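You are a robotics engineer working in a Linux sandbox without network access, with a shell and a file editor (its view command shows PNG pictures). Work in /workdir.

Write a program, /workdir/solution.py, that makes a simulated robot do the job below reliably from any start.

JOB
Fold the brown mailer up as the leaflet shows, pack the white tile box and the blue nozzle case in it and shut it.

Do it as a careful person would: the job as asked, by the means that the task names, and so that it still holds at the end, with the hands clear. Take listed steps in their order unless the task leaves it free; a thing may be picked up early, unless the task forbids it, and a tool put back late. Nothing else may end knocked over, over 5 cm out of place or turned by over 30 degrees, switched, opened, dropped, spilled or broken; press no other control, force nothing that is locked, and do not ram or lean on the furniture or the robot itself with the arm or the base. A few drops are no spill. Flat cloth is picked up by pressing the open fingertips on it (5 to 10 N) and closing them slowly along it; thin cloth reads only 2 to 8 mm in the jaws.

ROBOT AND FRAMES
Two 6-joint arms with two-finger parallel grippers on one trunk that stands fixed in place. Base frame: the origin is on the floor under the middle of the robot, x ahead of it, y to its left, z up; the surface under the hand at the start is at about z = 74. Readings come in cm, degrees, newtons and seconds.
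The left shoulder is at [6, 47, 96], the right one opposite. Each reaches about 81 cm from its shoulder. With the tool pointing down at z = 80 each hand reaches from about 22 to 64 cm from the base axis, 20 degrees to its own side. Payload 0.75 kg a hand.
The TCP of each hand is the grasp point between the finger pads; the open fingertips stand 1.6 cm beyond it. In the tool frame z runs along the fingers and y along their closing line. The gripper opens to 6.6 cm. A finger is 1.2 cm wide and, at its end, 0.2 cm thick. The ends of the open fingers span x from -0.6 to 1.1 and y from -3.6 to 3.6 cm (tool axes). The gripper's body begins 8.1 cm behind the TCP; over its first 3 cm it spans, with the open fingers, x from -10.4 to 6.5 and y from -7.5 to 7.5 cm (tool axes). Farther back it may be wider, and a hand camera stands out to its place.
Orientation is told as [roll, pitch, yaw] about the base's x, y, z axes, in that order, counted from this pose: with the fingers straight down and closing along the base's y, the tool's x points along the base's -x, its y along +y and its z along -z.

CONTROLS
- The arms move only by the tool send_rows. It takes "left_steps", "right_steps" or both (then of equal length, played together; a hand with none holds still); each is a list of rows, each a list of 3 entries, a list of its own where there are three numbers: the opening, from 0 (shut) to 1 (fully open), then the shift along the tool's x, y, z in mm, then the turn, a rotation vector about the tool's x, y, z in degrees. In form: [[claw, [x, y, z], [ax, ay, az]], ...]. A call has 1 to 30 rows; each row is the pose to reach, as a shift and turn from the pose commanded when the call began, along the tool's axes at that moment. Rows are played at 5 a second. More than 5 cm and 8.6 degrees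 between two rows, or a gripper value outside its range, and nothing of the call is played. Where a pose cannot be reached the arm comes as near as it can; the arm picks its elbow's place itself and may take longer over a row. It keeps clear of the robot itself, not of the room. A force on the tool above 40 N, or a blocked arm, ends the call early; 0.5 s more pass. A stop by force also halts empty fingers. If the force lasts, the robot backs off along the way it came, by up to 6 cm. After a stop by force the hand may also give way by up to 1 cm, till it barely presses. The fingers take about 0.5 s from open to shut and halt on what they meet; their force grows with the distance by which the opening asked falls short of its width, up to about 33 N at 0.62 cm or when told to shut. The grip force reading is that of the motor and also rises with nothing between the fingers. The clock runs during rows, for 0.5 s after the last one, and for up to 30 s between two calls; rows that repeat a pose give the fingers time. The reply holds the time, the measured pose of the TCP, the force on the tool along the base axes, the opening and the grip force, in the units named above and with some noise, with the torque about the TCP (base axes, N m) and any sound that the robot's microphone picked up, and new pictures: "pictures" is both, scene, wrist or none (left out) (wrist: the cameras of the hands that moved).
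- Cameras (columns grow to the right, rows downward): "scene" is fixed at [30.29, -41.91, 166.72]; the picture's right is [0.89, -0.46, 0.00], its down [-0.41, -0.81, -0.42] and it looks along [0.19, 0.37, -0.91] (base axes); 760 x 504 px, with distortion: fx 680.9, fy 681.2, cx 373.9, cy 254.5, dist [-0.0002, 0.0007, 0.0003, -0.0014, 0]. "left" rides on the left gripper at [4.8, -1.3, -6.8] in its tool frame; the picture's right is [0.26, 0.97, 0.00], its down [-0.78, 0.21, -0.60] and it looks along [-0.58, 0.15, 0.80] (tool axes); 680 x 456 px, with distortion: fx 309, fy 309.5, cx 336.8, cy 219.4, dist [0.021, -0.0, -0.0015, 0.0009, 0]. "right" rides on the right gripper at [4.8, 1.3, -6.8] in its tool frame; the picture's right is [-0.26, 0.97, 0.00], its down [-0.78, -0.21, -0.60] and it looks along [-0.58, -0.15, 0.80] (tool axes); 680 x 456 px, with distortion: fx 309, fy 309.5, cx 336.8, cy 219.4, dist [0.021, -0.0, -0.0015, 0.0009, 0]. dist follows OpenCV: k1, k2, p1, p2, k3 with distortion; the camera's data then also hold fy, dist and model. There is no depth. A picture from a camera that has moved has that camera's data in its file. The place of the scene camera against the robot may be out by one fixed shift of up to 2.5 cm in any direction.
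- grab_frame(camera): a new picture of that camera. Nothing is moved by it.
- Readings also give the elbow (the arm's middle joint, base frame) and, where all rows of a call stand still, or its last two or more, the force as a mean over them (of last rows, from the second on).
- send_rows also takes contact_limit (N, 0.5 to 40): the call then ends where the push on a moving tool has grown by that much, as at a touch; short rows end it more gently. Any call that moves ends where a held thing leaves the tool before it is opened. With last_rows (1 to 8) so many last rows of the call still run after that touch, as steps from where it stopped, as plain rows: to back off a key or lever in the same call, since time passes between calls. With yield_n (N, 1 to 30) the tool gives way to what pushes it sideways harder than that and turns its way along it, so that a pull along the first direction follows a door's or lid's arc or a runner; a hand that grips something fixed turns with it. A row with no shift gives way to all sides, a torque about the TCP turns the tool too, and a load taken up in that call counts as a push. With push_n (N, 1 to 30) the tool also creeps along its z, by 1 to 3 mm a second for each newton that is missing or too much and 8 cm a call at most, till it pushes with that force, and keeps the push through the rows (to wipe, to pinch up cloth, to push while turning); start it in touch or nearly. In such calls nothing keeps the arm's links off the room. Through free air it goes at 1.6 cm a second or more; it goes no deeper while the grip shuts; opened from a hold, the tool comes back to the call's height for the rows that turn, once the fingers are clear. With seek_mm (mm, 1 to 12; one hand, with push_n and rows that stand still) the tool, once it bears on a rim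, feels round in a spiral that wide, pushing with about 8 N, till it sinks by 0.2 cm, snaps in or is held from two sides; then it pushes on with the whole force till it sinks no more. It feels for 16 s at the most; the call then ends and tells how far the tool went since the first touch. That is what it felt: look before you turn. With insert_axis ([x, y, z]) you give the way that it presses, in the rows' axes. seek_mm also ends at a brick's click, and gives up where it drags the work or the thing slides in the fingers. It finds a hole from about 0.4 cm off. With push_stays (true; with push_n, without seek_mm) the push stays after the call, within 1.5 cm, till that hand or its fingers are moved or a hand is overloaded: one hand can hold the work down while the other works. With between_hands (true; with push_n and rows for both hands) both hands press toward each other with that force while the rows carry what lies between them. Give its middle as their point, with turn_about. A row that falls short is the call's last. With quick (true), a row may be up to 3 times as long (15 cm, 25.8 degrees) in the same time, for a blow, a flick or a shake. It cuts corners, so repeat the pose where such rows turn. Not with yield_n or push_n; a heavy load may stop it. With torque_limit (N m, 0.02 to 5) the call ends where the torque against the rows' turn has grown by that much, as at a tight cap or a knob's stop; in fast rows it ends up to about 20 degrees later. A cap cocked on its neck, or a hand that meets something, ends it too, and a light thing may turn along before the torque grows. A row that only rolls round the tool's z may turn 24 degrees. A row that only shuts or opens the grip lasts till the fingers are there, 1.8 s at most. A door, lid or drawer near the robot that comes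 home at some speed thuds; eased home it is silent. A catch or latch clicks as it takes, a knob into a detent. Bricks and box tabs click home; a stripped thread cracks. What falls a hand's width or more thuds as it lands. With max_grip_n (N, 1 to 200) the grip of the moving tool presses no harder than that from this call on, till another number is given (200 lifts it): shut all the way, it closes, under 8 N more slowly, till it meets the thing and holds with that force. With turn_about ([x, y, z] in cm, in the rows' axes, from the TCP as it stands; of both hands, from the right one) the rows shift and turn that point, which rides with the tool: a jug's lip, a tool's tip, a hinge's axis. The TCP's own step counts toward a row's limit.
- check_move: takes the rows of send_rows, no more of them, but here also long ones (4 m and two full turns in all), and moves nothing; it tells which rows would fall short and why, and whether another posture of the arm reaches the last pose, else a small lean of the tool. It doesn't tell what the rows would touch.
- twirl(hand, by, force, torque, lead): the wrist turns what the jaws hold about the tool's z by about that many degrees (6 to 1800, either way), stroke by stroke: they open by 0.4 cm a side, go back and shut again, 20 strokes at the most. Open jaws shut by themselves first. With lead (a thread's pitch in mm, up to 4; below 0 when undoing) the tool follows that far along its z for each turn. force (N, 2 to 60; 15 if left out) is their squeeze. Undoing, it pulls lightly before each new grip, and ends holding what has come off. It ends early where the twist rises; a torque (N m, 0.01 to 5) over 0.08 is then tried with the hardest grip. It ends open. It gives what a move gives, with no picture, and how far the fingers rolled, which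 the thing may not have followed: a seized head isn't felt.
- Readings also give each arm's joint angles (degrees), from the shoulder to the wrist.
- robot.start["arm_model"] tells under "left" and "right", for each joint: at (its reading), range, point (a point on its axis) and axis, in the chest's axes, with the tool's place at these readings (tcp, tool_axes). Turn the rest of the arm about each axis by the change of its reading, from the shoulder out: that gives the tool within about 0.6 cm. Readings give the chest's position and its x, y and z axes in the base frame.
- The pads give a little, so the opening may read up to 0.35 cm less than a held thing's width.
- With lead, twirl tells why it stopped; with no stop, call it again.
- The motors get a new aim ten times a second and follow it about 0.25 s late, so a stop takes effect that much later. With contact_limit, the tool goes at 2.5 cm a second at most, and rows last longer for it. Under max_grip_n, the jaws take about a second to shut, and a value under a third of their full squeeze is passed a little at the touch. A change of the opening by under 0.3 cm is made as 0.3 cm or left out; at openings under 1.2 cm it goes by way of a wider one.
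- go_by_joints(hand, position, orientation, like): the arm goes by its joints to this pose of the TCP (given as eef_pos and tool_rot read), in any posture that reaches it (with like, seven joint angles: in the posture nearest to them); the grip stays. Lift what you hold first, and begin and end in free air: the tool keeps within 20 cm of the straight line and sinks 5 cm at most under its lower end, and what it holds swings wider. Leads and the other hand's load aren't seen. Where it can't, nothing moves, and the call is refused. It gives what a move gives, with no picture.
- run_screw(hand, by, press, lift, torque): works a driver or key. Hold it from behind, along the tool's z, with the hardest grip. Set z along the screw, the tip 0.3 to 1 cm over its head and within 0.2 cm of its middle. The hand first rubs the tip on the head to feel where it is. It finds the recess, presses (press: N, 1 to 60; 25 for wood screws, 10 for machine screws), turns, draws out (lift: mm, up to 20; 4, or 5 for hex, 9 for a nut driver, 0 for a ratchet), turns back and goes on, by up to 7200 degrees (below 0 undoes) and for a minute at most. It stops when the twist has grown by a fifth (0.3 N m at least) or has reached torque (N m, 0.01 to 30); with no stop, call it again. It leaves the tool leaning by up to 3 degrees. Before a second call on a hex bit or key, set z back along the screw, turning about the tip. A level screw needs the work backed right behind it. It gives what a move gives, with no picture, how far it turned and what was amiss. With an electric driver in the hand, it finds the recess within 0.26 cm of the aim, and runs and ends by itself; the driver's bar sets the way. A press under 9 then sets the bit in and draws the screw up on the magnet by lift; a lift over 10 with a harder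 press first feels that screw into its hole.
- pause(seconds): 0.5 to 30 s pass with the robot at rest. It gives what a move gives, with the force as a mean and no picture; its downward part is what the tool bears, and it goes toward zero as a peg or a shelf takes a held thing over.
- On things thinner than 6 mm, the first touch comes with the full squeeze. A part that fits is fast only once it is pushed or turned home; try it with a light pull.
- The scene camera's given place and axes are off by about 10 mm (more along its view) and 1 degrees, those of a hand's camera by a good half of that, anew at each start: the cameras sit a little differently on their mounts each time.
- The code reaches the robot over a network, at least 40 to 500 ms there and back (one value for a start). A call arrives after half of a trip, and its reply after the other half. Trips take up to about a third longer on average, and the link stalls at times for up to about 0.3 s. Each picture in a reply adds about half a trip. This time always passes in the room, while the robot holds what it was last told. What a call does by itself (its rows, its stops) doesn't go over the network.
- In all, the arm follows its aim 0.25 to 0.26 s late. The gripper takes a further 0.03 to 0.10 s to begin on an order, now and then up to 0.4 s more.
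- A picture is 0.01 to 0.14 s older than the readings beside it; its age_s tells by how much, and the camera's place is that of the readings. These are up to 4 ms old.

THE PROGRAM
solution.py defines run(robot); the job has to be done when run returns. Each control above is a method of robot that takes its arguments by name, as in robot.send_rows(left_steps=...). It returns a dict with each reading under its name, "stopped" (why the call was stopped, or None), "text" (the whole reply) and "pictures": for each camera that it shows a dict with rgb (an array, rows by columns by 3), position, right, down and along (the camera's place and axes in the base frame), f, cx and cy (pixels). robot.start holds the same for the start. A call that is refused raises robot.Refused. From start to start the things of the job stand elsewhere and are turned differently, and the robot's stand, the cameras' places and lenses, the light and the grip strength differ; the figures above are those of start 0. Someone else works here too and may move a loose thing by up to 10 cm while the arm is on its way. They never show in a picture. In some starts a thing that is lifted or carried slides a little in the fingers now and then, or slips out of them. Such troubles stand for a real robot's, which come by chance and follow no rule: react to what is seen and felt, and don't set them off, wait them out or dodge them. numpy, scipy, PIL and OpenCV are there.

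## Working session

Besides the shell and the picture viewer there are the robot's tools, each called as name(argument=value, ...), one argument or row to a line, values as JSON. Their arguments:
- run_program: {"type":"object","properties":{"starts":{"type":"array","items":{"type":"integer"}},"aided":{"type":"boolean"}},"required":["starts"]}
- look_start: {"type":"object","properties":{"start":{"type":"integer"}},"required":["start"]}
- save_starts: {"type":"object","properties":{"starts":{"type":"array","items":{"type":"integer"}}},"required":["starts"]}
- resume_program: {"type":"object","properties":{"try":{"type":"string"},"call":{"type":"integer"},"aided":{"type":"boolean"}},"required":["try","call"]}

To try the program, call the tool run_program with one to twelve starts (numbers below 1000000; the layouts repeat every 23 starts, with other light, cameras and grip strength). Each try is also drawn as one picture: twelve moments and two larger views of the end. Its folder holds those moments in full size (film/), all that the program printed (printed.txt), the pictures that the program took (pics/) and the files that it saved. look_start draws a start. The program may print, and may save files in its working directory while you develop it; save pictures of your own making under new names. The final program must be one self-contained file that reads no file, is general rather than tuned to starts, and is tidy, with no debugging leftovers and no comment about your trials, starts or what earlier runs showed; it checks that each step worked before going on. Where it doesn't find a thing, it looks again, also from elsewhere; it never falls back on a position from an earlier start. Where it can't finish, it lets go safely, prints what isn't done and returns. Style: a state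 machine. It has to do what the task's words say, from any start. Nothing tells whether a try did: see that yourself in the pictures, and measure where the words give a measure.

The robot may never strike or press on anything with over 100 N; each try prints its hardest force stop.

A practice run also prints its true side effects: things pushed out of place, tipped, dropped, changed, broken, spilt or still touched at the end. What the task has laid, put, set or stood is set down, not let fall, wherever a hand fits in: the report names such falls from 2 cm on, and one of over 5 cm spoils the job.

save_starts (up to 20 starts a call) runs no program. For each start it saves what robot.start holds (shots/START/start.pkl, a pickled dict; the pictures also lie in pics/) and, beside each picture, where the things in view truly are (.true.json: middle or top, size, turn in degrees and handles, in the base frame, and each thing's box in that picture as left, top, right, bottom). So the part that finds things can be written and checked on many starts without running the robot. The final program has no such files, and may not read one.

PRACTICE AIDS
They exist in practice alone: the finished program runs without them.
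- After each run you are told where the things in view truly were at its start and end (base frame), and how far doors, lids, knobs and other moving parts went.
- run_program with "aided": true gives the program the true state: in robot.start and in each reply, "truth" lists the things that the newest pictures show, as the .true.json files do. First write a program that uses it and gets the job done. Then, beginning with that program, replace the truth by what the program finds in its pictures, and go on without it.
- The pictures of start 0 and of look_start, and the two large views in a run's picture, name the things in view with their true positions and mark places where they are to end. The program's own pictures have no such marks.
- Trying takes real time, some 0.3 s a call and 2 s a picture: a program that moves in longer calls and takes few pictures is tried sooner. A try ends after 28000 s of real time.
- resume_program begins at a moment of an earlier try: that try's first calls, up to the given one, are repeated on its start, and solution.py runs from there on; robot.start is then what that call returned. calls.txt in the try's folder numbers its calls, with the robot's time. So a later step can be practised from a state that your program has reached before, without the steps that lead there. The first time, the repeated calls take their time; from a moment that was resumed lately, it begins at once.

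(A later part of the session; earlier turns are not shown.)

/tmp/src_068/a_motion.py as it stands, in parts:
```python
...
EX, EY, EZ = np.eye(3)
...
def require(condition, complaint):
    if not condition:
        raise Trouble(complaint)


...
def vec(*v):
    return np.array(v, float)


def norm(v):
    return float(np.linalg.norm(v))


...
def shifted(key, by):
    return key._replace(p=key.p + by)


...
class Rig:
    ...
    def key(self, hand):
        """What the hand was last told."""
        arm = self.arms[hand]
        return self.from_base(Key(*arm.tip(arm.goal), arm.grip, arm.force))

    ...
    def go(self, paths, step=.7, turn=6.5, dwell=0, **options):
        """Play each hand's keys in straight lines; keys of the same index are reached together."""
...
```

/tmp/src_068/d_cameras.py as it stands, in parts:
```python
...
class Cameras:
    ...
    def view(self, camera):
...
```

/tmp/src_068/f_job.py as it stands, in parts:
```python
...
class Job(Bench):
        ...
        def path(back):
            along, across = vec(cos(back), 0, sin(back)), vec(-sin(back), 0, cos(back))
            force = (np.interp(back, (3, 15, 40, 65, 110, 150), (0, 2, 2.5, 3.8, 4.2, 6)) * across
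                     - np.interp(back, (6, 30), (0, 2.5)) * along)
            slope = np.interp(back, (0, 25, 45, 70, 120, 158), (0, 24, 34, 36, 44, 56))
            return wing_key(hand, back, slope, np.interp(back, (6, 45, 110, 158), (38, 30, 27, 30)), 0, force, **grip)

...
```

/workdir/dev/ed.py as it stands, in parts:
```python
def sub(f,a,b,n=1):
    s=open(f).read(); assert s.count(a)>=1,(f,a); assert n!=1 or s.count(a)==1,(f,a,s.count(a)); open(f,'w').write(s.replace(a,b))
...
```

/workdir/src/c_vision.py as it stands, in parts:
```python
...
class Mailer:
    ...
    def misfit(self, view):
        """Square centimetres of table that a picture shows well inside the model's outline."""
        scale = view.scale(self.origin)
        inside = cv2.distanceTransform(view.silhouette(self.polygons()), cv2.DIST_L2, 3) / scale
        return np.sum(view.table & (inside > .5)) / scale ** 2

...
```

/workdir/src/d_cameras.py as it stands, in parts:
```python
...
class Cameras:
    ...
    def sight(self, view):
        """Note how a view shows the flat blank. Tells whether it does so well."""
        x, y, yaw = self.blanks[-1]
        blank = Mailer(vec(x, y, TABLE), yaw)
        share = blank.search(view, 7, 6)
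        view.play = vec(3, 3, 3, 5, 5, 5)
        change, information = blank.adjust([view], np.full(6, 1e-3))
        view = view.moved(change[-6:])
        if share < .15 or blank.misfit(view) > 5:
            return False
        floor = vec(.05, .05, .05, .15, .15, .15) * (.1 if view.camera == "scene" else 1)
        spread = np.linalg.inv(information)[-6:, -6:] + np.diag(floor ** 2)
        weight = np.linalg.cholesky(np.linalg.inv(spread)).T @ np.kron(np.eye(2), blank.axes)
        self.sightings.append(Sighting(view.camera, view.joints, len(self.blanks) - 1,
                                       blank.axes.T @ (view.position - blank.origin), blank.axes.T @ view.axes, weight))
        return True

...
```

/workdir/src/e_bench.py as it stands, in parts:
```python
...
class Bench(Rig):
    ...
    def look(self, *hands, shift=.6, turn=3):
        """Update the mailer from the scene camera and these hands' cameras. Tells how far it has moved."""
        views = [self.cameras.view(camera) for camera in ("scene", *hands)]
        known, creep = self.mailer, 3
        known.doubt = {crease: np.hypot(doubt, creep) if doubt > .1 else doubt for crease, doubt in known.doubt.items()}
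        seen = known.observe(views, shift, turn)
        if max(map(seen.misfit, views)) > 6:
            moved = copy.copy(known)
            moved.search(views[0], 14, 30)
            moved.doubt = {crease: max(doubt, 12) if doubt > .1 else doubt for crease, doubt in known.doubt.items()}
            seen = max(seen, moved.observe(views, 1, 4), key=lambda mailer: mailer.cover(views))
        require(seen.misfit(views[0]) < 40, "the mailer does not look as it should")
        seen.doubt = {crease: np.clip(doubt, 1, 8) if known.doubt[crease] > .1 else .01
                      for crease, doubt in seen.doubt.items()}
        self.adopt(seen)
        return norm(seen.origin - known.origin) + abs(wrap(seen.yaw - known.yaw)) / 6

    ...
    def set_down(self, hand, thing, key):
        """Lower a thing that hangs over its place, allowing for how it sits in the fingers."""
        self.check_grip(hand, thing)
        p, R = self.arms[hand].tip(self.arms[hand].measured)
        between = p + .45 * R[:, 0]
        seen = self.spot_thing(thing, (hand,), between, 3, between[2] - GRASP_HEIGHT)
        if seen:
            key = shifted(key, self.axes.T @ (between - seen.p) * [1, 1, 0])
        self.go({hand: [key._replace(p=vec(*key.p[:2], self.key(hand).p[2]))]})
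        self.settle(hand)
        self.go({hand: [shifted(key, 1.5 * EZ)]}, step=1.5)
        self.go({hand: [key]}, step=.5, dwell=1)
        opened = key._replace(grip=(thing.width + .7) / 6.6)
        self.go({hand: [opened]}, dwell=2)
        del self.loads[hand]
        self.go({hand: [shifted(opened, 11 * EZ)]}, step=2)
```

```bash
cd /workdir && sed -n 400,760p src/f_job.py
```

```text
    def fold_ears(self, hand):
        self.take_wall(OTHER[hand])
        for _ in range(3):
            if self.mailer[hand + " back ear"] < 35:
                self.fold_back_ear(hand)
            if self.mailer[hand + " front ear"] < 55:
                self.flatten_ear(hand, "front")
            self.inspect(hand)
            if self.mailer[hand + " back ear"] >= 35 and self.mailer[hand + " front ear"] >= 55:
                return
        raise Trouble("an ear still stands out")

    def fold_back_ear(self, hand):
        """Push a back ear round from the side, low enough for the fingers to pass under the lid's wing."""
        ear, R, rest = hand + " back ear", aim(hand, 0, 38, -90), self.mailer["back"]

        def key(angle, back, along=3, gap=0, push=0):
            x = np.interp(back, (55, 75), (7.5, 6.9))
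            p, n = spot({"back": back, ear: angle}, ear, x, (8 + along) * SIDE[hand], -.1 - gap)
            p = p - .45 * n
            return pad_key(vec(*p[:2], max(p[2], 1.3)), R, 0, push * n)

        start = min(self.mailer[ear], 0) - 5
        first, last = key(start, rest, 3.6, 1.2 - 1.8 * sin(start)), key(70, rest, gap=1.5)
        self.travel({hand: [shifted(first, -4 * R[:, 2])]})
        self.go({hand: [first]}, step=1.5)
        self.mailer.expect(ear, 58, 32)
        self.go({hand: [key(start + 10, rest, 3.2), key(20, 80, push=1), key(50, 80, push=1.2),
                        key(90, 78, 2.7, push=1.2), key(130, 70, 3.2, push=1.2)]})
        if norm(self.lag(hand)) > 2:
            self.mailer.expect(ear, 15, 25)
        self.go({hand: [key(95, rest, 2.8), last, shifted(last, -3 * R[:, 2])]}, step=1.5)
        self.mailer.expect("back", min(rest, 63), 10)

    def flatten_ear(self, hand, wall):
        """From above, push an ear of an upright wall nearly flat on it, so that it springs back to about square."""
        ear, s = f"{hand} {wall} ear", 1 if wall == "back" else -1
        R = leaning(-24 if wall == "back" else 8, aim(hand, 0, 72, -90))

        def key(angle, gap=0, rise=0, push=0):
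            p, n = spot({wall: 90, ear: angle}, ear, 8.4 * s, 11 * SIDE[hand], -.1 - gap)
            return pad_key(p - .55 * n + rise * EZ, R, 0, push * n)

        start = max(-5, min(self.mailer[ear] - 25, 40))
        self.travel({hand: [key(start, .8, 4.5)]})
        self.go({hand: [key(start, .8)]}, step=2)
        self.mailer.expect(ear, 82, 12 if start > 0 else 28)
        sweep = [key(angle, push=np.interp(angle, (110, 170), (0, 3))) for angle in range(10, 171, 20) if angle > start]
        self.go(self.braced(hand, sweep), dwell=1)
        self.go(self.braced(hand, [key(150), key(130), key(130, rise=4.5)]), step=1.5)

    def fold_side(self, hand):
        creases = [f"{hand} {name}" for name in ("outer", "top", "inner")]
        self.take_wall(OTHER[hand])
        if self.mailer[creases[0]] < 15 and self.mailer["back"] > 78:
            self.flatten_ear(hand, "back")
        for _ in range(2):
            outer, top, inner = (self.mailer[crease] for crease in creases)
            for crease, angle in zip(creases, (50, 45, 40)):
                self.mailer.expect(crease, angle, 20)
            if top + inner < 50:
                self.roll_side(hand, outer, top, inner)
            else:
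                self.gather_side(hand, outer)
            clicked = self.latch(hand)
            for crease, angle in zip(creases, (90, 85, 95) if clicked else (54, 50, 50)):
                self.mailer.expect(crease, angle, 4 if clicked else 18)
            self.inspect(hand)
            outer, top, inner = (self.mailer[crease] for crease in creases)
            if outer > 80 and top + inner > 150:
                break
        else:
            raise Trouble("its tab has not caught")
        for crease in creases + [hand + " front ear", hand + " back ear"]:
            self.mailer.expect(crease, 90, .01)

    def roll_side(self, hand, outer, top, inner):
        """Raise the outer wall and roll the inner wall over the ears."""
        s = SIDE[hand]
        # The angles of the three creases, the hand's elevation and opening, and where it touches the inner wall.
        stages = [(25, 15, 0, 45, 0, 3.5), (55, 18, 0, 45, 0, 3), (90, 20, 5, 45, 0, 2.5), (90, 20, 5, 45, .85, 2.5),
                  (90, 50, 10, 50, .9, 2.5), (90, 85, 10, 58, .85, 2.8), (90, 90, 40, 68, .7, 3.5),
                  (90, 80, 80, 75, .4, 3.6)]
        if outer < 15:
            under = [Key(vec(.45, s * y, z), aim(hand, 0, 45, -90), 0) for y, z in ((23, 7), (23, .7), (19.2, .7))]
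            self.travel({hand: under[:1]})
            self.go({hand: under[1:2]}, step=2)
            self.slip_under(hand, under[2], 8)
        else:
            behind = flap_key(hand, outer, top, inner, 45, 0, 2.5, 1.5)
            self.travel({hand: [shifted(behind, vec(0, 3 * s, 3))]})
            self.go({hand: [behind]}, step=1)
        for stage in stages[0 if outer < 15 else 1:]:
            holding = self.held(87 if stage[0] < 90 else 90, press=12)
            self.go({hand: [flap_key(hand, *stage)], self.holder: [holding]}, step=.6)

    def gather_side(self, hand, outer):
        """Take a side that has been rolled and has sprung back between the fingers again."""
        behind = outer_key(hand, outer, 30, 1, 2)
        self.travel({hand: [shifted(behind, vec(0, 4 * SIDE[hand], 2))]})
        self.go({hand: [behind], self.holder: [self.held(press=12)]}, step=1.5)
        stages = ((outer, 30, 1), (max(outer, 75), 38, 1), (90, 45, 1), (90, 60, .85), (90, 70, .65), (90, 76, .4))
        self.go({hand: [outer_key(hand, *stage) for stage in stages]}, step=.5, turn=4)

    def latch(self, hand):
        """Squeeze the double wall and rock it, which works the inner wall down. Tells whether the tab clicked."""
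        s, clicks = SIDE[hand], self.clicks

        def rock(*stages):
            for elevation, grip in stages:
                key = Key(vec(.45, s * (7.9 if elevation > 85 else 7.6), 2.9), aim(hand, 0, elevation, -90), grip)
                self.go({hand: [key]}, turn=3, dwell=1, max_grip_n=25)

        rock((88, 0))
        for _ in range(4):
            if self.clicks > clicks:
                break
            outward = ((88, .3), (78, .33), (78, 0)) if self.arms[hand].width < 1.15 else ((80, 0), (72, 0))
            rock(*outward, (84, 0), (93, 0))
        self.go({hand: [Key(vec(.45, s * 8, 2.9), aim(hand, 0, 90, -90), .45)]}, dwell=2)
        self.lift(hand, 6.5 * EZ)
        return self.clicks > clicks

    def seat(self, *hands):
        """Press on top of side walls, so that their tabs are right home."""
        tops = {hand: pad_key(vec(0, 7.85 * SIDE[hand], 6.35), aim(hand, 0, 74, -90)) for hand in hands}
        self.travel({hand: [shifted(top, 4 * EZ)] for hand, top in tops.items()})
        self.go({hand: [shifted(top, .9 * EZ)] for hand, top in tops.items()}, step=2)
        self.settle(*hands)
        self.go({hand: [top, top._replace(force=-12 * EZ)] for hand, top in tops.items()}, dwell=1)
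        self.go({hand: [top, shifted(top, 5 * EZ)] for hand, top in tops.items()}, step=2)

    def square_back(self, hand):
        self.take_wall(OTHER[hand])
        if self.mailer["back"] < 82:
            self.push_back_home(hand)
            self.inspect(hand)
        if self.mailer["back"] < 82:
            self.mailer.expect("back", 80, 12)
            self.look(hand)
        require(self.mailer["back"] >= 82, "it has sprung back")
        self.seat(hand)

    def push_back_home(self, hand):
        """Push the back wall against the finished side wall by a wing of the lid. Rocking frees an ear that jams."""
        back, slope, wing = self.wing_state(hand)
        wing += 5
        grip = self.take_wing(hand, back, slope, wing)

        def push(*stages):
            for angle, force in stages:
                key = wing_key(hand, angle, 20, wing, 0, vec(-force, 0, -.2 * force), **grip)
                self.go(self.braced(hand, [key]), step=.4, dwell=1)

        self.go({self.holder: [self.held(press=15)]})
        self.mailer.expect("back", 80, 12)
        push(*(stage for stage in ((back + 6, 1), (70, 2)) if stage[0] > back))
        for easing in (2.5, 0, 0, 0, 0):
            push((77, easing), (83, 3), (88, 3.5), (92, 5))
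            gave_way = self.lag(hand)[0] > .1
            push((92, 8))
            if gave_way:
                break
        rest = wing_key(hand, 88, 45, wing, 0, **grip)
        self.go(self.braced(hand, [wing_key(hand, 90, 20, wing, 0, **grip), rest, rest._replace(grip=.4)]))
        self.go({hand: [wing_key(hand, 88, 45, wing, .4, x=13.8, y=15)], self.holder: [self.held(press=10)]}, step=2)
        self.mailer.expect("back", 87, 10)

    def seat_sides(self):
        self.leave_wall()
        self.travel({hand: [self.vantage(hand)] for hand in SIDE})
        self.look(*SIDE)
        self.seat(*SIDE)
        self.inspect(*SIDE)

    # Packing

    def lies_inside(self, thing):
        """Whether a thing lies on the base, clear of where the lid's flaps go."""
        place = self.places.get(thing)
        if not place:
            return False
        p, R = self.local(place.p, rot(place.yaw * EZ))
        x, y = np.abs(R[:2, :2]) @ (thing.length / 2, thing.width / 2)
        return -4.15 < p[0] - x and p[0] + x < 4.9 and abs(p[1]) + y < 6.9

    def pack(self, thing, y):
        if not self.places[thing]:
            self.find(thing)
        lies = self.axes.T @ (self.places[thing].p - self.origin)
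        if abs(lies[0]) > 4.6 or abs(lies[1]) > 8:
            hand = self.carry_in(thing, y)
        else:
            hand = "left" if y > 0 else "right"
            if not self.lies_inside(thing):
                self.slide(hand, thing, [pad_key(vec(*p, CARD + thing.height), aim(hand, 0, 80, 180))
                                         for p in (lies[:2], (.4, y))])
        self.inspect(hand)
        self.places[thing] = self.spot_thing(thing, (hand, "scene"), self.origin, 9, TABLE + CARD)
        require(self.lies_inside(thing), "it does not lie well in the mailer")

    def carry_in(self, thing, y):
        """Bring a thing low over the table to the mailer's side, and over the wall. Gives the hand that did it."""
        hand = self.pick(thing)

        def key(x, y, height):
            place = Place(self.origin + self.axes @ vec(x, y, 0), self.mailer.yaw)
            return self.from_base(thing_key(hand, place, height, 0))

        beside = 22 * SIDE[hand]
        self.go({hand: [shifted(self.key(hand), 2 * EZ), key(0, beside, 2.5)]}, step=1.5)
        self.check_grip(hand, thing)
        self.look(OTHER[hand])
        self.go({hand: [key(0, .8 * beside, 8.5), key(.4, y, 8.5)]}, step=2)
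        self.look(OTHER[hand])
        self.set_down(hand, thing, key(.4, y, CARD + GRASP_HEIGHT))
        return hand

    # The lid

    def fold_wing(self, hand):
        self.take_wall(OTHER[hand])
        self.inspect(hand)
        if self.mailer[hand + " wing"] < 45:
            self.bend_wing(hand)
            self.inspect(hand)
            require(self.mailer[hand + " wing"] > 40, "it has sprung back")
        if self.mailer[hand + " wing"] < 82:
            self.flatten_wing(hand)
            self.inspect(hand)
            require(self.mailer[hand + " wing"] > 78, "it has sprung back")

    def bend_wing(self, hand):
        """Take a wing from the lid's edge and turn it past the right angle."""
        s, (back, slope, wing) = SIDE[hand], self.wing_state(hand)

        def key(slope, wing, grip=0, gap=0):
            Q, t = wing_pose(hand, back, slope - back, wing)
            slant = np.interp(wing, (30, 115), (first_slant, 30))
            R = tool(-Q[:, 0] * cos(slant) - s * Q[:, 1] * sin(slant), s * Q[:, 1])
            return pad_key(Q @ vec(15.8, s * 9.9, CARD / 2) + t - gap * R[:, 2], R, grip)

        for first_slant in (34, 42, 50, 58):
            if self.posture(hand, shifted(key(slope, wing, .5, 4), .7 * EX)) is not None:
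                break
        self.travel({hand: [shifted(key(slope, wing, .5, 4), vec(0, 3 * s, 3)), key(slope, wing, .5, 4)]})
        self.go({hand: [key(slope, wing, .5), key(slope, wing, .2)]}, step=1.5)
        self.pinch(hand, key(slope, wing), 33)
        self.mailer.expect(hand + " wing", 58, 15)
        turning = [key(np.interp(a, (wing, 100), (slope, 68)), a) for a in (30, 50, 70, 90, 105, 112, 120) if a > wing]
        self.go({hand: [k for k in turning if self.posture(hand, shifted(k, .7 * EX)) is not None]}, dwell=1)
        self.go({hand: [key(62, 90), key(54, 60), key(54, 60, .3)]})
        self.go({hand: [key(54, 60, .3, 4.5)]}, step=2)

    def flatten_wing(self, hand):
        """Squeeze a bent wing flat on the lid, so that it springs back no farther than square."""
        s = SIDE[hand]
        Q, t = fold(self.mailer.angles)["lid"]

        def key(y, front, rear):
            p = Q @ vec(15.9, s * y, (front + rear) / 2) + t
            return pad_key(p, tool(-s * Q[:, 1], -Q[:, 0]), (front - rear) / 6.6)

        def swung(angle, rear):
            return key(7.2 + 3.6 * cos(angle), 3.6 * sin(angle) + .3, rear)

        self.travel({hand: [shifted(key(14, 3.4, -1.2), vec(0, 2 * s, 4)), key(14, 3.4, -1.2)]})
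        self.go({hand: [key(9.5, 3.4, -1.2)]}, step=1.5, max_grip_n=20)
        self.mailer.expect(hand + " wing", 90, 12)
        self.go({hand: [swung(75, -1.1), swung(95, -1), swung(115, -.5), swung(135, -.1), swung(155, 0)]})
        self.go({hand: [key(3.6, CARD, CARD)]}, dwell=2)
        self.go({hand: [swung(150, -.5), swung(120, -.9), swung(90, -1), key(12, 3.9, -1)]}, step=1.2)
        self.go({hand: [shifted(key(16, 3.9, -1), 4 * EZ)]}, step=3)

    def place_backstop(self, hand, *cameras):
        self.travel({hand: [backstop_key(hand, 2.2, 7.5)]})
        self.look(*cameras)
        self.go({hand: [backstop_key(hand, 1.2)]}, step=2)
        self.go({hand: [backstop_key(hand)]}, dwell=1)

    def fold_tuck(self, hand):
        """Bring the lid half over by the tuck flap and crease the flap there, against the other hand."""
        other = OTHER[hand]
        lid, tuck = self.mailer["back"] + self.mailer["lid"] - 90, self.mailer["tuck"]
        if lid < -15:
            self.take_wall(other)
        self.travel({hand: [tuck_key(hand, lid, tuck, .5, y=12)]})
        self.go({hand: [tuck_key(hand, lid, tuck, .5), tuck_key(hand, lid, tuck, .2)]}, step=1.5)
        self.pinch(hand, tuck_key(hand, lid, tuck), 25)
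        self.mailer.expect("tuck", 45, 20)
        if self.holder:
            self.go({hand: [tuck_key(hand, -40, angle) for angle in (20, 40, 60, 85) if angle > tuck]}, dwell=1)
            self.leave_wall()
            self.travel({other: [self.vantage(other)]})
        self.mailer.expect("lid", 0, 20)
        stages = ((-20, 85, 2), (0, 85, 3), (15, 80, 3), (28, 75, 2.5), (36, 75, 2), (42, 85, 2))
        self.go({hand: [tuck_key(hand, a, b, 0, -press * EZ) for a, b, press in stages if a > min(lid, 40)]})
        self.mailer.expect("lid", 47, 5)
        self.mailer.expect("tuck", 75, 8)
        self.look(other)
        self.place_backstop(other)
        creasing = tuck_key(hand, 42, 102, 0, vec(2.3, 0, -1.5))
        self.go({hand: [creasing], other: [backstop_key(other, push=1.8)]}, dwell=1)
        self.go({hand: [tuck_key(hand, 22, 55), tuck_key(hand, 18, 52, .25)], other: [backstop_key(other)]}, dwell=1)
        self.go({hand: [tuck_key(hand, 16, 52, .25, y=12)]}, step=1.5)
        self.mailer.expect("lid", 11, 10)
        self.mailer.expect("tuck", 52, 10)
        self.inspect(hand)
        require(self.mailer["tuck"] > 35, "it has sprung back")

    def lead_tuck_in(self, hand):
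        """Lead the tuck flap in behind the front wall with one finger, till the other finger bears on the lid."""
        other, s = OTHER[hand], SIDE[hand]
        if norm(self.key(other).p - backstop_key(other).p) > 3:
            self.place_backstop(other, hand)
        lid, tuck = self.mailer["back"] + self.mailer["lid"] - 90, self.mailer["tuck"]
        above = guide_key(hand, lid, tuck, 12, 1, 2.5)
        self.travel({hand: [shifted(above, vec(0, 9 * s, 2)), above]})
        self.go({hand: [guide_key(hand, lid, tuck, 12, 1, .6)]}, step=1.5)
        self.settle(hand)
        self.mailer.expect("lid", 55, 20)
        self.mailer.expect("tuck", 65, 20)
        # The angles of lid and tuck flap, and the hand's lean and opening.
        stages = ((22, 54, 12, 1), (31, 58, 12, 1), (38, 63, 12, 1), (43, 70, 12, 1), (46, 78, 13, 1), (48, 88, 15, 1),
                  (49, 98, 17, 1), (50, 108, 20, .9), (52, 113, 21, .8), (56, 113, 21, .8), (60, 111, 21, .8))
        for stage in stages:
            if sum(stage[:2]) > lid + tuck:
                key = guide_key(hand, *stage, force=guide_force(*stage[:2]))
                self.go({hand: [key], other: [backstop_key(other, push=.8 * key.force[0])]}, step=.4, dwell=1)
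        self.go({hand: [lid_key(hand, 61, 18, .8, 3.5)]}, step=.4, dwell=1)
        self.go({hand: [lid_key(hand, 62, 12, 1, 4)], other: [backstop_key(other)]}, step=.3, turn=3, dwell=1)
        self.go({other: [backstop_key(other, 2), backstop_key(other, 2.7, 7)]}, step=1.5)

    def shut(self, hand):
        """Press the lid home, then see from low down that it stays level with the walls."""
        if self.mailer["back"] + self.mailer["lid"] < 152:
            self.lead_tuck_in(hand)
        else:
            self.travel({hand: [shifted(lid_key(hand, 66, 0, 1, 0), 3 * EZ)]})
        for angle, lean, press in ((66, 0, 4.5), (75, -8, 5), (84, -10, 6), (91, -10, 8), (92, -10, 12)):
            self.go({hand: [lid_key(hand, angle, lean, 1, press)]}, step=.4, turn=4, dwell=1)
        pressed_to = self.at(hand)[2]
        self.lift(hand, 8 * EZ)
        flaps = ("tuck", "left wing", "right wing")
        for crease in ("lid", *flaps):
            self.mailer.expect(crease, 90, 25)
        self.inspect(*SIDE, elevation=34)
        require(pressed_to < 7.2, "it does not go all the way down")
        require(self.mailer["back"] + self.mailer["lid"] > 173, "it has sprung open")
        require(min(self.mailer[flap] for flap in flaps) > 60, "a flap has stayed outside")


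def run(robot):
    Job(robot).run()
```

```bash
cd /workdir && cat dev/lab.py dev/ed.py dev/cls.py dev/dry.py
```

```text
"""development harness round the program in src/"""
import resource,sys,os,glob,pickle,builtins,copy,types,time,traceback
import numpy as np
np.set_printoptions(precision=2,suppress=True,linewidth=200)
sys.path.insert(0,'/workdir/dev')
for _f in sorted(glob.glob(os.environ.get('SRC','/workdir/src')+'/*.py')): exec(compile(open(_f).read(),_f,'exec'),globals())
_out=None; DRY=False
def print(*a):
    global _out
    if DRY: return builtins.print(*a)
    _out=_out or open('out.txt','w'); builtins.print(*a,file=_out,flush=True)
SHORT={'front':'F','back':'B','lid':'L','tuck':'T'}
for _s in SIDE:
    for _n,_k in(('front ear','FE'),('back ear','BE'),('wing','W'),('outer','O'),('top','P'),('inner','I')): SHORT[f'{_s} {_n}']=_s[0]+_k
TRUE={'front wall':'front','back wall':'back','lid':'lid','tuck flap':'tuck'}
for _s in SIDE:
    for _n,_k in(('front ear','front ear'),('back ear','back ear'),('lid wing','wing'),('outer wall','outer'),('wall top','top'),('inner wall','inner')): TRUE[f'{_s} {_n}']=f'{_s} {_k}'
NAMES={TILES:'white tile box',NOZZLES:'blue nozzle case'}
class Stop(BaseException): pass
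def where(depth=2):
    f=sys._getframe(depth); o=[]
    while f and len(o)<2:
        if f.f_code.co_filename.endswith(('e_bench.py','f_job.py')) and f.f_code.co_name not in('<lambda>','run'): o.append(f'{f.f_code.co_name}:{f.f_lineno}')
        f=f.f_back
    return '<'.join(o)
class LabCameras(Cameras):
    def view(s,camera):
        v=super().view(camera); g=s.rig; v.number=g.pictures; g.pictures+=1; return v
    def sight(s,view):
        ok=super().sight(view); g=s.rig
        g.records.append(dict(kind='sight',n=g.n,ok=ok,views=[meta(view)],blank=s.blanks[-1],truth=g.T.get('brown mailer')))
        if not ok: print(f'   sight {view.camera} pic{view.number} REJECTED')
        return ok
    def calibrate(s):
        m=super().calibrate(); g=s.rig
        print('   calibrated',len(s.sightings),g.pose_error(m))
        for h,a in g.arms.items(): print('    ',h,a.errors)
        print('     scene',s.scene_errors); return m
def meta(v): return dict(number=v.number,camera=v.camera,position=v.position,axes=v.axes,play=v.play,joints=v.joints)
class LabJob(Job):
    stop_at=None; verbose=True
    def __init__(s,robot):
        s.n=0; s.pictures=0; s.A={}; s.T={}; s.last=dict(robot.start); s.last.pop('pictures',None); s.records=[]; s.fresh=set()
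        super().__init__(robot); s.cameras.__class__=LabCameras; s.note(robot.start)
    def note(s,r):
        for t in r.get('truth',[]):
            s.T[t['name']]=t; n=t['name'].replace('brown mailer ','')
            if 'now' in t: s.A[TRUE.get(n,n)]=t['now']; s.fresh.add(TRUE.get(n,n))
    def call(s,control,**k):
        if os.path.exists('/workdir/dev/deadline') and time.time()>float(open('/workdir/dev/deadline').read()): print('WALL CLOCK'); raise Stop()
        s.n+=1
        r=super().call(control,**k); s.last.update({k:v for k,v in r.items() if k not in('pictures','truth')})
        if control!='grab_frame': s.fresh=set()
        s.note(r)
        ex=[l for l in r.get('text','').split('\n') if l and not l.startswith(('time','left_','right_','chest','left joints','right joints','stops so far'))]
        if ex and control!='grab_frame': print('  !!',s.n,ex)
        if control=='send_rows' and s.verbose: s.show(where(),*[h for h in SIDE if h+'_steps' in k])
        return r
    def angles_text(s): return ' '.join(f"{SHORT.get(k,k)}={v:.0f}{'' if k in s.fresh else '?'}" for k,v in s.A.items() if abs(v)>1.5 and not(s.mailer and s.mailer.doubt.get(k,1)<.1 and abs(v-s.mailer[k])<6))
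    def show(s,tag='',*hands):
        o=f" #{s.n} {s.last.get('time'):.0f}s {tag}"
        for h in hands: o+=f" |{h[0]}{s.at(h).round(1)} d{-s.lag(h).round(1)} F{(s.axes.T@s.last[h+'_contact_force']).round(0).astype(int)} w{s.last[h+'_gripper_width']}"
        m=s.T.get('brown mailer')
        if m and s.mailer: o+=' |'+s.pose_error(s.mailer)
        print(o,s.angles_text())
    def pose_error(s,m):
        t=s.T.get('brown mailer')
        if not t: return f'at {m.origin[:2]} {m.yaw:.1f}'
        return f"err{(m.origin[:2]-t['centre'][:2]).round(1)} {wrap(m.yaw-t['yaw']-90):.0f}"+(f" tilt{t['tilt']}" if t['tilt'] else '')
    def look(s,*hands,**k):
        known=copy.deepcopy(s.mailer); views=[]; real=s.cameras.view
        def spy(c): views.append(real(c)); return views[-1]
        s.cameras.view=spy; t0=time.process_time()
        try: return super().look(*hands,**k)
        finally:
            del s.cameras.view; m=s.mailer; dt=time.process_time()-t0
            s.records.append(dict(kind='look',n=s.n,state=s.state.name,where=where(),known=known,views=[meta(v) for v in views],k=k,seen=copy.deepcopy(m),A={c:s.A[c] for c in s.fresh},truth=s.T.get('brown mailer'),keys={h:(s.arms[h].tip(s.arms[h].measured),s.arms[h].width) for h in SIDE}))
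            o=[]
            for c in CREASES:
                if m.doubt[c]>.1 or abs(s.A.get(c,m[c])-m[c])>6:
                    tr=f'/{s.A[c]:.0f}' if c in s.fresh else ''
                    o.append(f"{SHORT[c]}={m[c]:.0f}{tr}"+('!' if tr and abs(s.A[c]-m[c])>6 else ''))
            print(f"LOOK #{s.n} p{views[0].number if views else ''} {where()} {''.join(h[0] for h in hands)} {s.pose_error(m)} mis{[round(m.misfit(v)) for v in views]} {' '.join(o)} ({dt:.1f}s)")
    def spot_thing(s,thing,cameras,middle,reach,*a):
        n0=s.pictures; p=super().spot_thing(thing,cameras,middle,reach,*a); t=s.T.get(NAMES[thing])
        print(f"SPOT #{s.n} p{n0}-{s.pictures-1} {where()} {thing.name}",'NONE' if not p else f"{p.p} {p.yaw:.0f}"+(f" err{(p.p[:2]-t['centre'][:2]).round(2)} {wrap(p.yaw-t['yaw'],180):.0f}" if t else ''))
        return p
    def find(s,*things):
        n0=s.pictures
        try: return super().find(*things)
        finally:
            for thing in things:
                p=s.places[thing]; t=s.T.get(NAMES[thing])
                print(f"FIND #{s.n} p{n0}-{s.pictures-1} {thing.name}",'NONE' if not p else f"{p.p} {p.yaw:.0f}"+(f" err{(p.p[:2]-t['centre'][:2]).round(2)} {wrap(p.yaw-t['yaw'],180):.0f}" if t else ''))
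    def choose_workplace(s):
        w=super().choose_workplace(); print('   workplace',w.origin); return w
    def steps(s):
        def wrapped(state,f):
            def g():
                s.checkpoint()
                if s.stop_at==state.name: raise Stop()
                print(f"== {state.name} #{s.n} {s.last.get('time'):.0f}s {time.strftime('%H:%M')}",s.angles_text())
                try: return f()
                except Trouble as e:
                    print('TROUBLE',e,'at',[f'{x.name}:{x.lineno}' for x in traceback.extract_tb(e.__traceback__) if '/src' in x.filename][-5:]); raise
            return g
        return {k:wrapped(k,f) for k,f in super().steps().items()}
    def checkpoint(s):
        if DRY: return
        keep={k:s.__dict__.pop(k) for k in('robot','records')}
        pickle.dump(s,open(f'ck_{s.n}_{s.state.name}.pkl','wb')); s.__dict__.update(keep)
        pickle.dump(s.records,open('records.pkl','wb'))
def lab_run(robot,resume=None,stop_at=None,cls=None,before=None):
    if resume:
        g=pickle.load(open(glob.glob(f'/workdir/runs/{resume[0]}/ck_{resume[1]}_*.pkl')[0],'rb')); g.robot=robot; g.records=[]; g.pictures=0
        if cls: g.__class__=cls
    else: g=(cls or LabJob)(robot)
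    g.stop_at=stop_at
    try:
        if before: before(g)
        g.run()
    except Stop: pass
    finally:
        print(f"== END #{g.n} {g.last.get('time')}s {g.state.name} tries",{k.name:v for k,v in g.attempts.items() if v>1},g.angles_text(),f'cpu {time.process_time():.0f} rss {resource.getrusage(0).ru_maxrss//1024}',time.strftime('%H:%M'))
        g.checkpoint()
def load_view(run,m):
    import json
    f=[x for x in sorted(glob.glob(f'/workdir/runs/{run}/pics/*.png')) if not os.path.basename(x).startswith('000')][m['number']]
    assert m['camera'] in f,(f,m)
    c=json.load(open(f[:-3]+'json')); c['rgb']=cv2.imread(f)[...,::-1].copy()
    v=View(c,m['position'],m['axes'],m['play']); v.camera,v.joints,v.number,v.file,v.rgb=m['camera'],m['joints'],m['number'],f,c['rgb']; return v
def auto_resume(robot,*cands,**k):
    """pick the checkpoint whose pose matches robot.start"""
    def d(c):
        g=pickle.load(open(glob.glob(f'/workdir/runs/{c[0]}/ck_{c[1]}_*.pkl')[0],'rb'))
        return sum(norm(np.array(g.last[h+'_eef_pos'])-robot.start[h+'_eef_pos']) for h in SIDE)+abs(g.last['time']-robot.start['time'])/10
    lab_run(robot,resume=min(cands,key=d),**k)
def sub(f,a,b,n=1):
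    s=open(f).read(); assert s.count(a)>=1,(f,a); assert n!=1 or s.count(a)==1,(f,a,s.count(a)); open(f,'w').write(s.replace(a,b))
def between(f,a,b,new):
    s=open(f).read(); i=s.index(a); j=s.index(b,i+1); open(f,'w').write(s[:i]+new+s[j:])
A,B,C,D,E,F=('/workdir/src/'+x for x in('a_motion.py','b_mailer.py','c_vision.py','d_cameras.py','e_bench.py','f_job.py'))
import sys; sys.path.insert(0,'/workdir/dev')
import lab; lab.DRY=True
from lab import *
import json
def load(f):
    c=json.load(open(f[:-3]+'json')); c['rgb']=cv2.imread(f)[...,::-1].copy(); return c
def show(f):
    c=load(f); v=View(c,ZERO,np.eye(3),None); im=c['rgb'][...,::-1].copy(); m=np.zeros_like(im); m[v.card]=(0,120,255); m[v.table]=(255,255,255)
    for p in v.edges: m[int(np.clip(p[1],0,m.shape[0]-1)),int(np.clip(p[0],0,m.shape[1]-1))]=(255,0,0)
    return cv2.resize(np.vstack([im,m]),(408,548))
if __name__=='__main__':
    ims=[show(f) for f in sys.argv[1:]]
    while len(ims)%4: ims.append(0*ims[0])
    cv2.imwrite('/tmp/a.png',np.vstack([np.hstack(ims[i:i+4]) for i in range(0,len(ims),4)]))
import sys; sys.path.insert(0,'/workdir/dev')
import lab; lab.DRY=True
from lab import *
import geo,json
def truths(i):
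    T={}
    for c in('left','right','scene'):
        d=json.load(open(f'/workdir/shots/{i}/pics/000_{c}.true.json')); T.update({t['name']:t for t in d['things']})
    return T
class Fake:
    class Refused(Exception): pass
    def __init__(s,start): s.start=start
class DryCameras(Cameras):
    def view(s,camera):
        g=s.rig; g.t+=.5; g.pictures+=1
        if camera!='scene': return None
        if not hasattr(s,'sv'):
            s.sv=View(g.robot.start['pictures']['scene'],*s.scene,vec(1,1,1.5,1,1,1)); ch,_=g.real.adjust([s.sv],np.full(6,1e-3)); s.sv=s.sv.moved(ch[-6:])
        return s.sv
    def sight(s,v): return True
    def calibrate(s): return s.rig.mailer or s.rig.real
class DryJob(Job):
    def __init__(s,i,verbose=False):
        s.T=truths(i); m=s.T['brown mailer']; s.real=Mailer(vec(*m['centre'][:2],74),wrap(m['yaw']+90)); s.t=0; s.pictures=0; s.verbose=verbose
        s.things={t:Place(vec(*s.T[n]['centre'][:2],74),s.T[n]['yaw']) for t,n in NAMES.items() if n in s.T}; s.low=[]; s.carried=None; s.calls=0; s.said=set()
        super().__init__(Fake(pickle.load(open(f'/workdir/shots/{i}/start.pkl','rb')))); s.cameras.__class__=DryCameras
    def call(s,control,**k):
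        for a in s.arms.values(): a.measured=a.goal.copy(); a.width=max(a.grip*6.6,.3)
        s.calls+=1; s.t+=.8+.2*len(k.get('left_steps') or k.get('right_steps') or []); return {'stopped':None,'text':''}
    def look(s,*hands,**k):
        s.mailer.angles={k:np.float64(v) for k,v in s.mailer.angles.items()}; s.t+=1.5*(1+len(hands)); s.pictures+=1+len(hands); return 0
    def make_room(s):
        if os.environ.get('WP'):
            x,y,a=map(float,os.environ['WP'].split(',')); s.workplace=Mailer(vec(x,y,74),a); s.things={TILES:Place(vec(40,42,74),0),NOZZLES:Place(vec(40,-42,74),0)}; s.places=dict(s.things); return
        return super().make_room()
    def spot_thing(s,thing,*a): s.t+=.5; s.pictures+=1; return s.things.get(thing) if sys._getframe(1).f_code.co_name!='set_down' or len(a[0])==2 else None
    def find(s,*things):
        s.stand_back(*LOOKOUTS[0]); s.places.update({t:s.things[t] for t in things})
    def check_grip(s,*a): pass
    def pick(s,thing):
        s.carried=thing; return super().pick(thing)
    def pull_nearer(s,hand,thing):
        super().pull_nearer(hand,thing); p=s.origin+s.axes@s.at(hand); p[2]=74; print('   pulled',thing.name,s.things[thing].p,'->',p); s.things[thing]=s.things[thing]._replace(p=p)
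    def set_down(s,hand,thing,key):
        p=s.origin+s.axes@(key.p+.45*key.R[:,0]); p[2]=74; new=Place(p,heading(s.axes@key.R[:,0])); 
        if s.state is State.CLEAR: print('   park',thing.name,s.things[thing].p[:2],'->',p[:2],hand)
        s.things[thing]=new; super().set_down(hand,thing,key); s.carried=None
    def latch(s,hand): super().latch(hand); return True
    def play(s,plan,**k):
        travel=sys._getframe(1).f_code.co_name=='travel'; a={SHORT[c]:v for c,v in s.mailer.angles.items()} if s.mailer else {}; worst={}; ap=99
        def bad(n,v): worst[n]=min(round(v,1),worst.get(n,99))
        n=len(next(iter(plan.values())))
        for i in range(n-1,-1,-1 if travel else -3):
            K={h:(*s.local(*s.arms[h].tip(plan[h][i][0])),plan[h][i][1]) if h in plan else s.key(h)[:3] for h in SIDE}
            if norm(K['left'][0]-K['right'][0])<35: ap=min(ap,geo.apart(K['left'],K['right']))
            for h in plan:
                if K[h][0][2]>22: continue
                if travel and a:
                    for m,v in geo.clear(*K[h],h,a,1.0).items(): bad(h[0]+':'+m,v)
                P=np.vstack(list(geo.cloud(*K[h],h).values())); W=P@s.axes.T+s.origin
                if W[:,0].min()<17.6: bad(h[0]+':trunk',W[:,0].min())
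                if s.state.name not in('SURVEY','CLEAR','CENTRE') and not s.carried: s.low.append(P[P[:,2]<3.3][::5])
                for t,pl in s.things.items():
                    if t is s.carried: continue
                    U=(W-pl.p)@rot(pl.yaw*EZ); d=np.linalg.norm(np.maximum(np.abs(U-t.height/2*EZ)-vec(*t[1:])/2,0),axis=1).min()
                    if d<1.2: bad(h[0]+':'+t.name,d)
                for nm,t in s.T.items():
                    if 'leaflet' in nm and 'size' in t and len(t['size'])==3:
                        U=(W-t['centre'])@rot(t['yaw']*EZ); d=np.maximum(np.linalg.norm(np.maximum(np.abs(U)-vec(*t['size'])/2,0),axis=1),U@unit(vec(0,-26.5,19.3))).min()
                        if d<5: bad(h[0]+':leaflet',d)
        if worst or ap<2.5:
            line=('   PATH ' if travel else '   go ')+where()+f' apart {ap} '+geo.fmt(worst)
            if line not in s.said: print(line); s.said.add(line)
        return super().play(plan,**k)
    def steps(s):
        def wrapped(state,f):
            def g():
                if s.stop_at==state.name: raise Stop()
                if s.verbose: print(f"== {state.name} {s.t:.0f}s calls {s.calls} pics {s.pictures}")
                try: return f()
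                except Trouble as e:
                    print('TROUBLE',e,'at',[f'{x.name}:{x.lineno}' for x in traceback.extract_tb(e.__traceback__) if '/src' in x.filename][-5:]); raise Stop()
            return g
        return {k:wrapped(k,f) for k,f in super().steps().items()}
if __name__=='__main__':
    stop=sys.argv[1]
    for i in map(int,sys.argv[2:]):
        g=DryJob(i,len(sys.argv)==3); g.stop_at=stop; print(f'--- layout {i} blank {g.real.origin[:2]} {g.real.yaw:.0f}',[p.p[:2] for p in g.things.values()])
        try: g.run()
        except Stop: pass
        if g.workplace: print(f'   end {g.state.name} t={g.t:.0f} workplace {g.workplace.origin[:2]} {g.workplace.yaw:.0f}')
        if g.low: pickle.dump(np.vstack(g.low),open('/tmp/low.pkl','wb'))
```

```bash
cd /workdir && python3 - <<'EOF'
import sys; sys.path.insert(0,'dev')
from ed import *
sub(E,'''        opened = key._replace(grip=(thing.width + .7) / 6.6)
        self.go({hand: [opened]}, dwell=2)
        del self.loads[hand]
        self.go({hand: [shifted(opened, 11 * EZ)]}, step=2)''','''        # Fingers that open at a stroke flick what lies beside them.
        opening = [key._replace(grip=(thing.width + more) / 6.6) for more in np.repeat((-.15, .2, .55), 2)]
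        self.go({hand: opening}, dwell=1)
        del self.loads[hand]
        self.go({hand: [shifted(opening[-1], 11 * EZ)]}, step=2)''')
sub(E,'require(seen.misfit(views[0]) < 40,','require(seen.misfit(views[0]) < 60,')
sub(D,'''        if share < .15 or blank.misfit(view) > 5:
            return False
        floor = vec(.05, .05, .05, .15, .15, .15) * (.1 if view.camera == "scene" else 1)
        spread = np.linalg.inv(information)[-6:, -6:] + np.diag(floor ** 2)
''','''        floor = vec(.05, .05, .05, .15, .15, .15) * (.1 if view.camera == "scene" else 1)
        spread = np.linalg.inv(information)[-6:, -6:] + np.diag(floor ** 2)
        if share < .15 or blank.misfit(view) > 5 or norm(np.sqrt(np.diag(spread)[:3])) > 3:
            return False
''')
EOF
grep -n "sight(" src/*.py; ls runs/069_start119 runs/070_start119 runs/075* | head -80; cat runs/075*/out.txt | head -30; cat solution.py
```

```text
src/d_cameras.py:99:    def sight(self, view):
src/f_job.py:113:        self.cameras.sight(scenes[0])
src/f_job.py:121:                    self.cameras.sight(self.cameras.view(hand))
src/f_job.py:237:                self.cameras.sight(self.cameras.view(hand))
src/f_job.py:240:            self.cameras.sight(self.cameras.view(camera))
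runs/069_start119:
calls.txt
film
film.png
pics
printed.txt
solution.py

runs/070_start119:
calls.txt
ck_0_SURVEY.pkl
ck_117_BACK.pkl
ck_146_RIGHT_EARS.pkl
ck_162_LEFT_EARS.pkl
ck_180_LEFT_SIDE.pkl
ck_203_SQUARE.pkl
ck_228_RIGHT_SIDE.pkl
ck_262_SEAT.pkl
ck_279_PACK_TILES.pkl
ck_29_CLEAR.pkl
ck_309_PACK_NOZZLES.pkl
ck_347_RIGHT_WING.pkl
ck_373_LEFT_WING.pkl
ck_401_TUCK.pkl
ck_421_SHUT.pkl
ck_451_DONE.pkl
ck_51_CENTRE.pkl
ck_64_CALIBRATE.pkl
ck_89_FRONT.pkl
film
film.png
out.txt
pics
printed.txt
records.pkl
solution.py

runs/075_start119:
calls.txt
film
film.png
out.txt
pics
printed.txt
solution.py
start [('white tile box', [37.4, 2.3, 75.2], 0.0), ('blue nozzle case', [37.2, -3.1, 75.3], 179.0), ('brown mailer', [37.1, -0.2, 74.2], -90.0)]
[37.59, -3.17, 76.21] 3.95 6.2
3.85 [('white tile box', [37.4, 2.3, 75.2], 0.0), ('blue nozzle case', [37.2, -3.1, 75.3], 179.0), ('brown mailer', [37.1, -0.2, 74.2], -90.0)]
[37.6, -3.17, 76.2] 4.21 0.0
4.2 [('white tile box', [37.4, 2.6, 75.1], 0.0), ('blue nozzle case', [37.2, -3.2, 75.2], 180.0), ('brown mailer', [37.0, -0.5, 74.2], -90.0)]
[37.59, -3.18, 76.2] 4.52 0.0
4.55 [('white tile box', [37.4, 2.6, 75.1], 0.0), ('blue nozzle case', [37.2, -3.2, 75.2], 180.0), ('brown mailer', [37.0, -0.5, 74.2], -90.0)]
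import sys; sys.path.insert(0,'/workdir/dev')
from lab import *
def run(robot):
    def show(tag):
        T={}
        for c in('scene','left','right'):
            r=robot.grab_frame(camera=c); T.update({t['name']:t for t in r['truth']})
        print(tag,[(n,T[n]['centre'],T[n]['yaw']) for n in('white tile box','blue nozzle case','brown mailer') if n in T])
    show('start')
    for w in(3.85,4.2,4.55):
        r=robot.send_rows(right_steps=[[w/6.6,[0,0,0],[0,0,0]]]*2); print(r['right_eef_pos'],r['right_gripper_width'],r['right_grasp_force']); show(w)
```

```bash
cd /workdir && ls runs/070_start113/pics/*left.png | head -12; python3 dev/cls.py $(ls runs/070_start113/pics/*left.png | head -8)
```

```text
runs/070_start113/pics/000_left.png
runs/070_start113/pics/004_left.png
runs/070_start113/pics/007_left.png
runs/070_start113/pics/009_left.png
runs/070_start113/pics/012_left.png
runs/070_start113/pics/036_left.png
runs/070_start113/pics/039_left.png
runs/070_start113/pics/044_left.png
runs/070_start113/pics/050_left.png
runs/070_start113/pics/111_left.png
runs/070_start113/pics/115_left.png
runs/070_start113/pics/118_left.png
```

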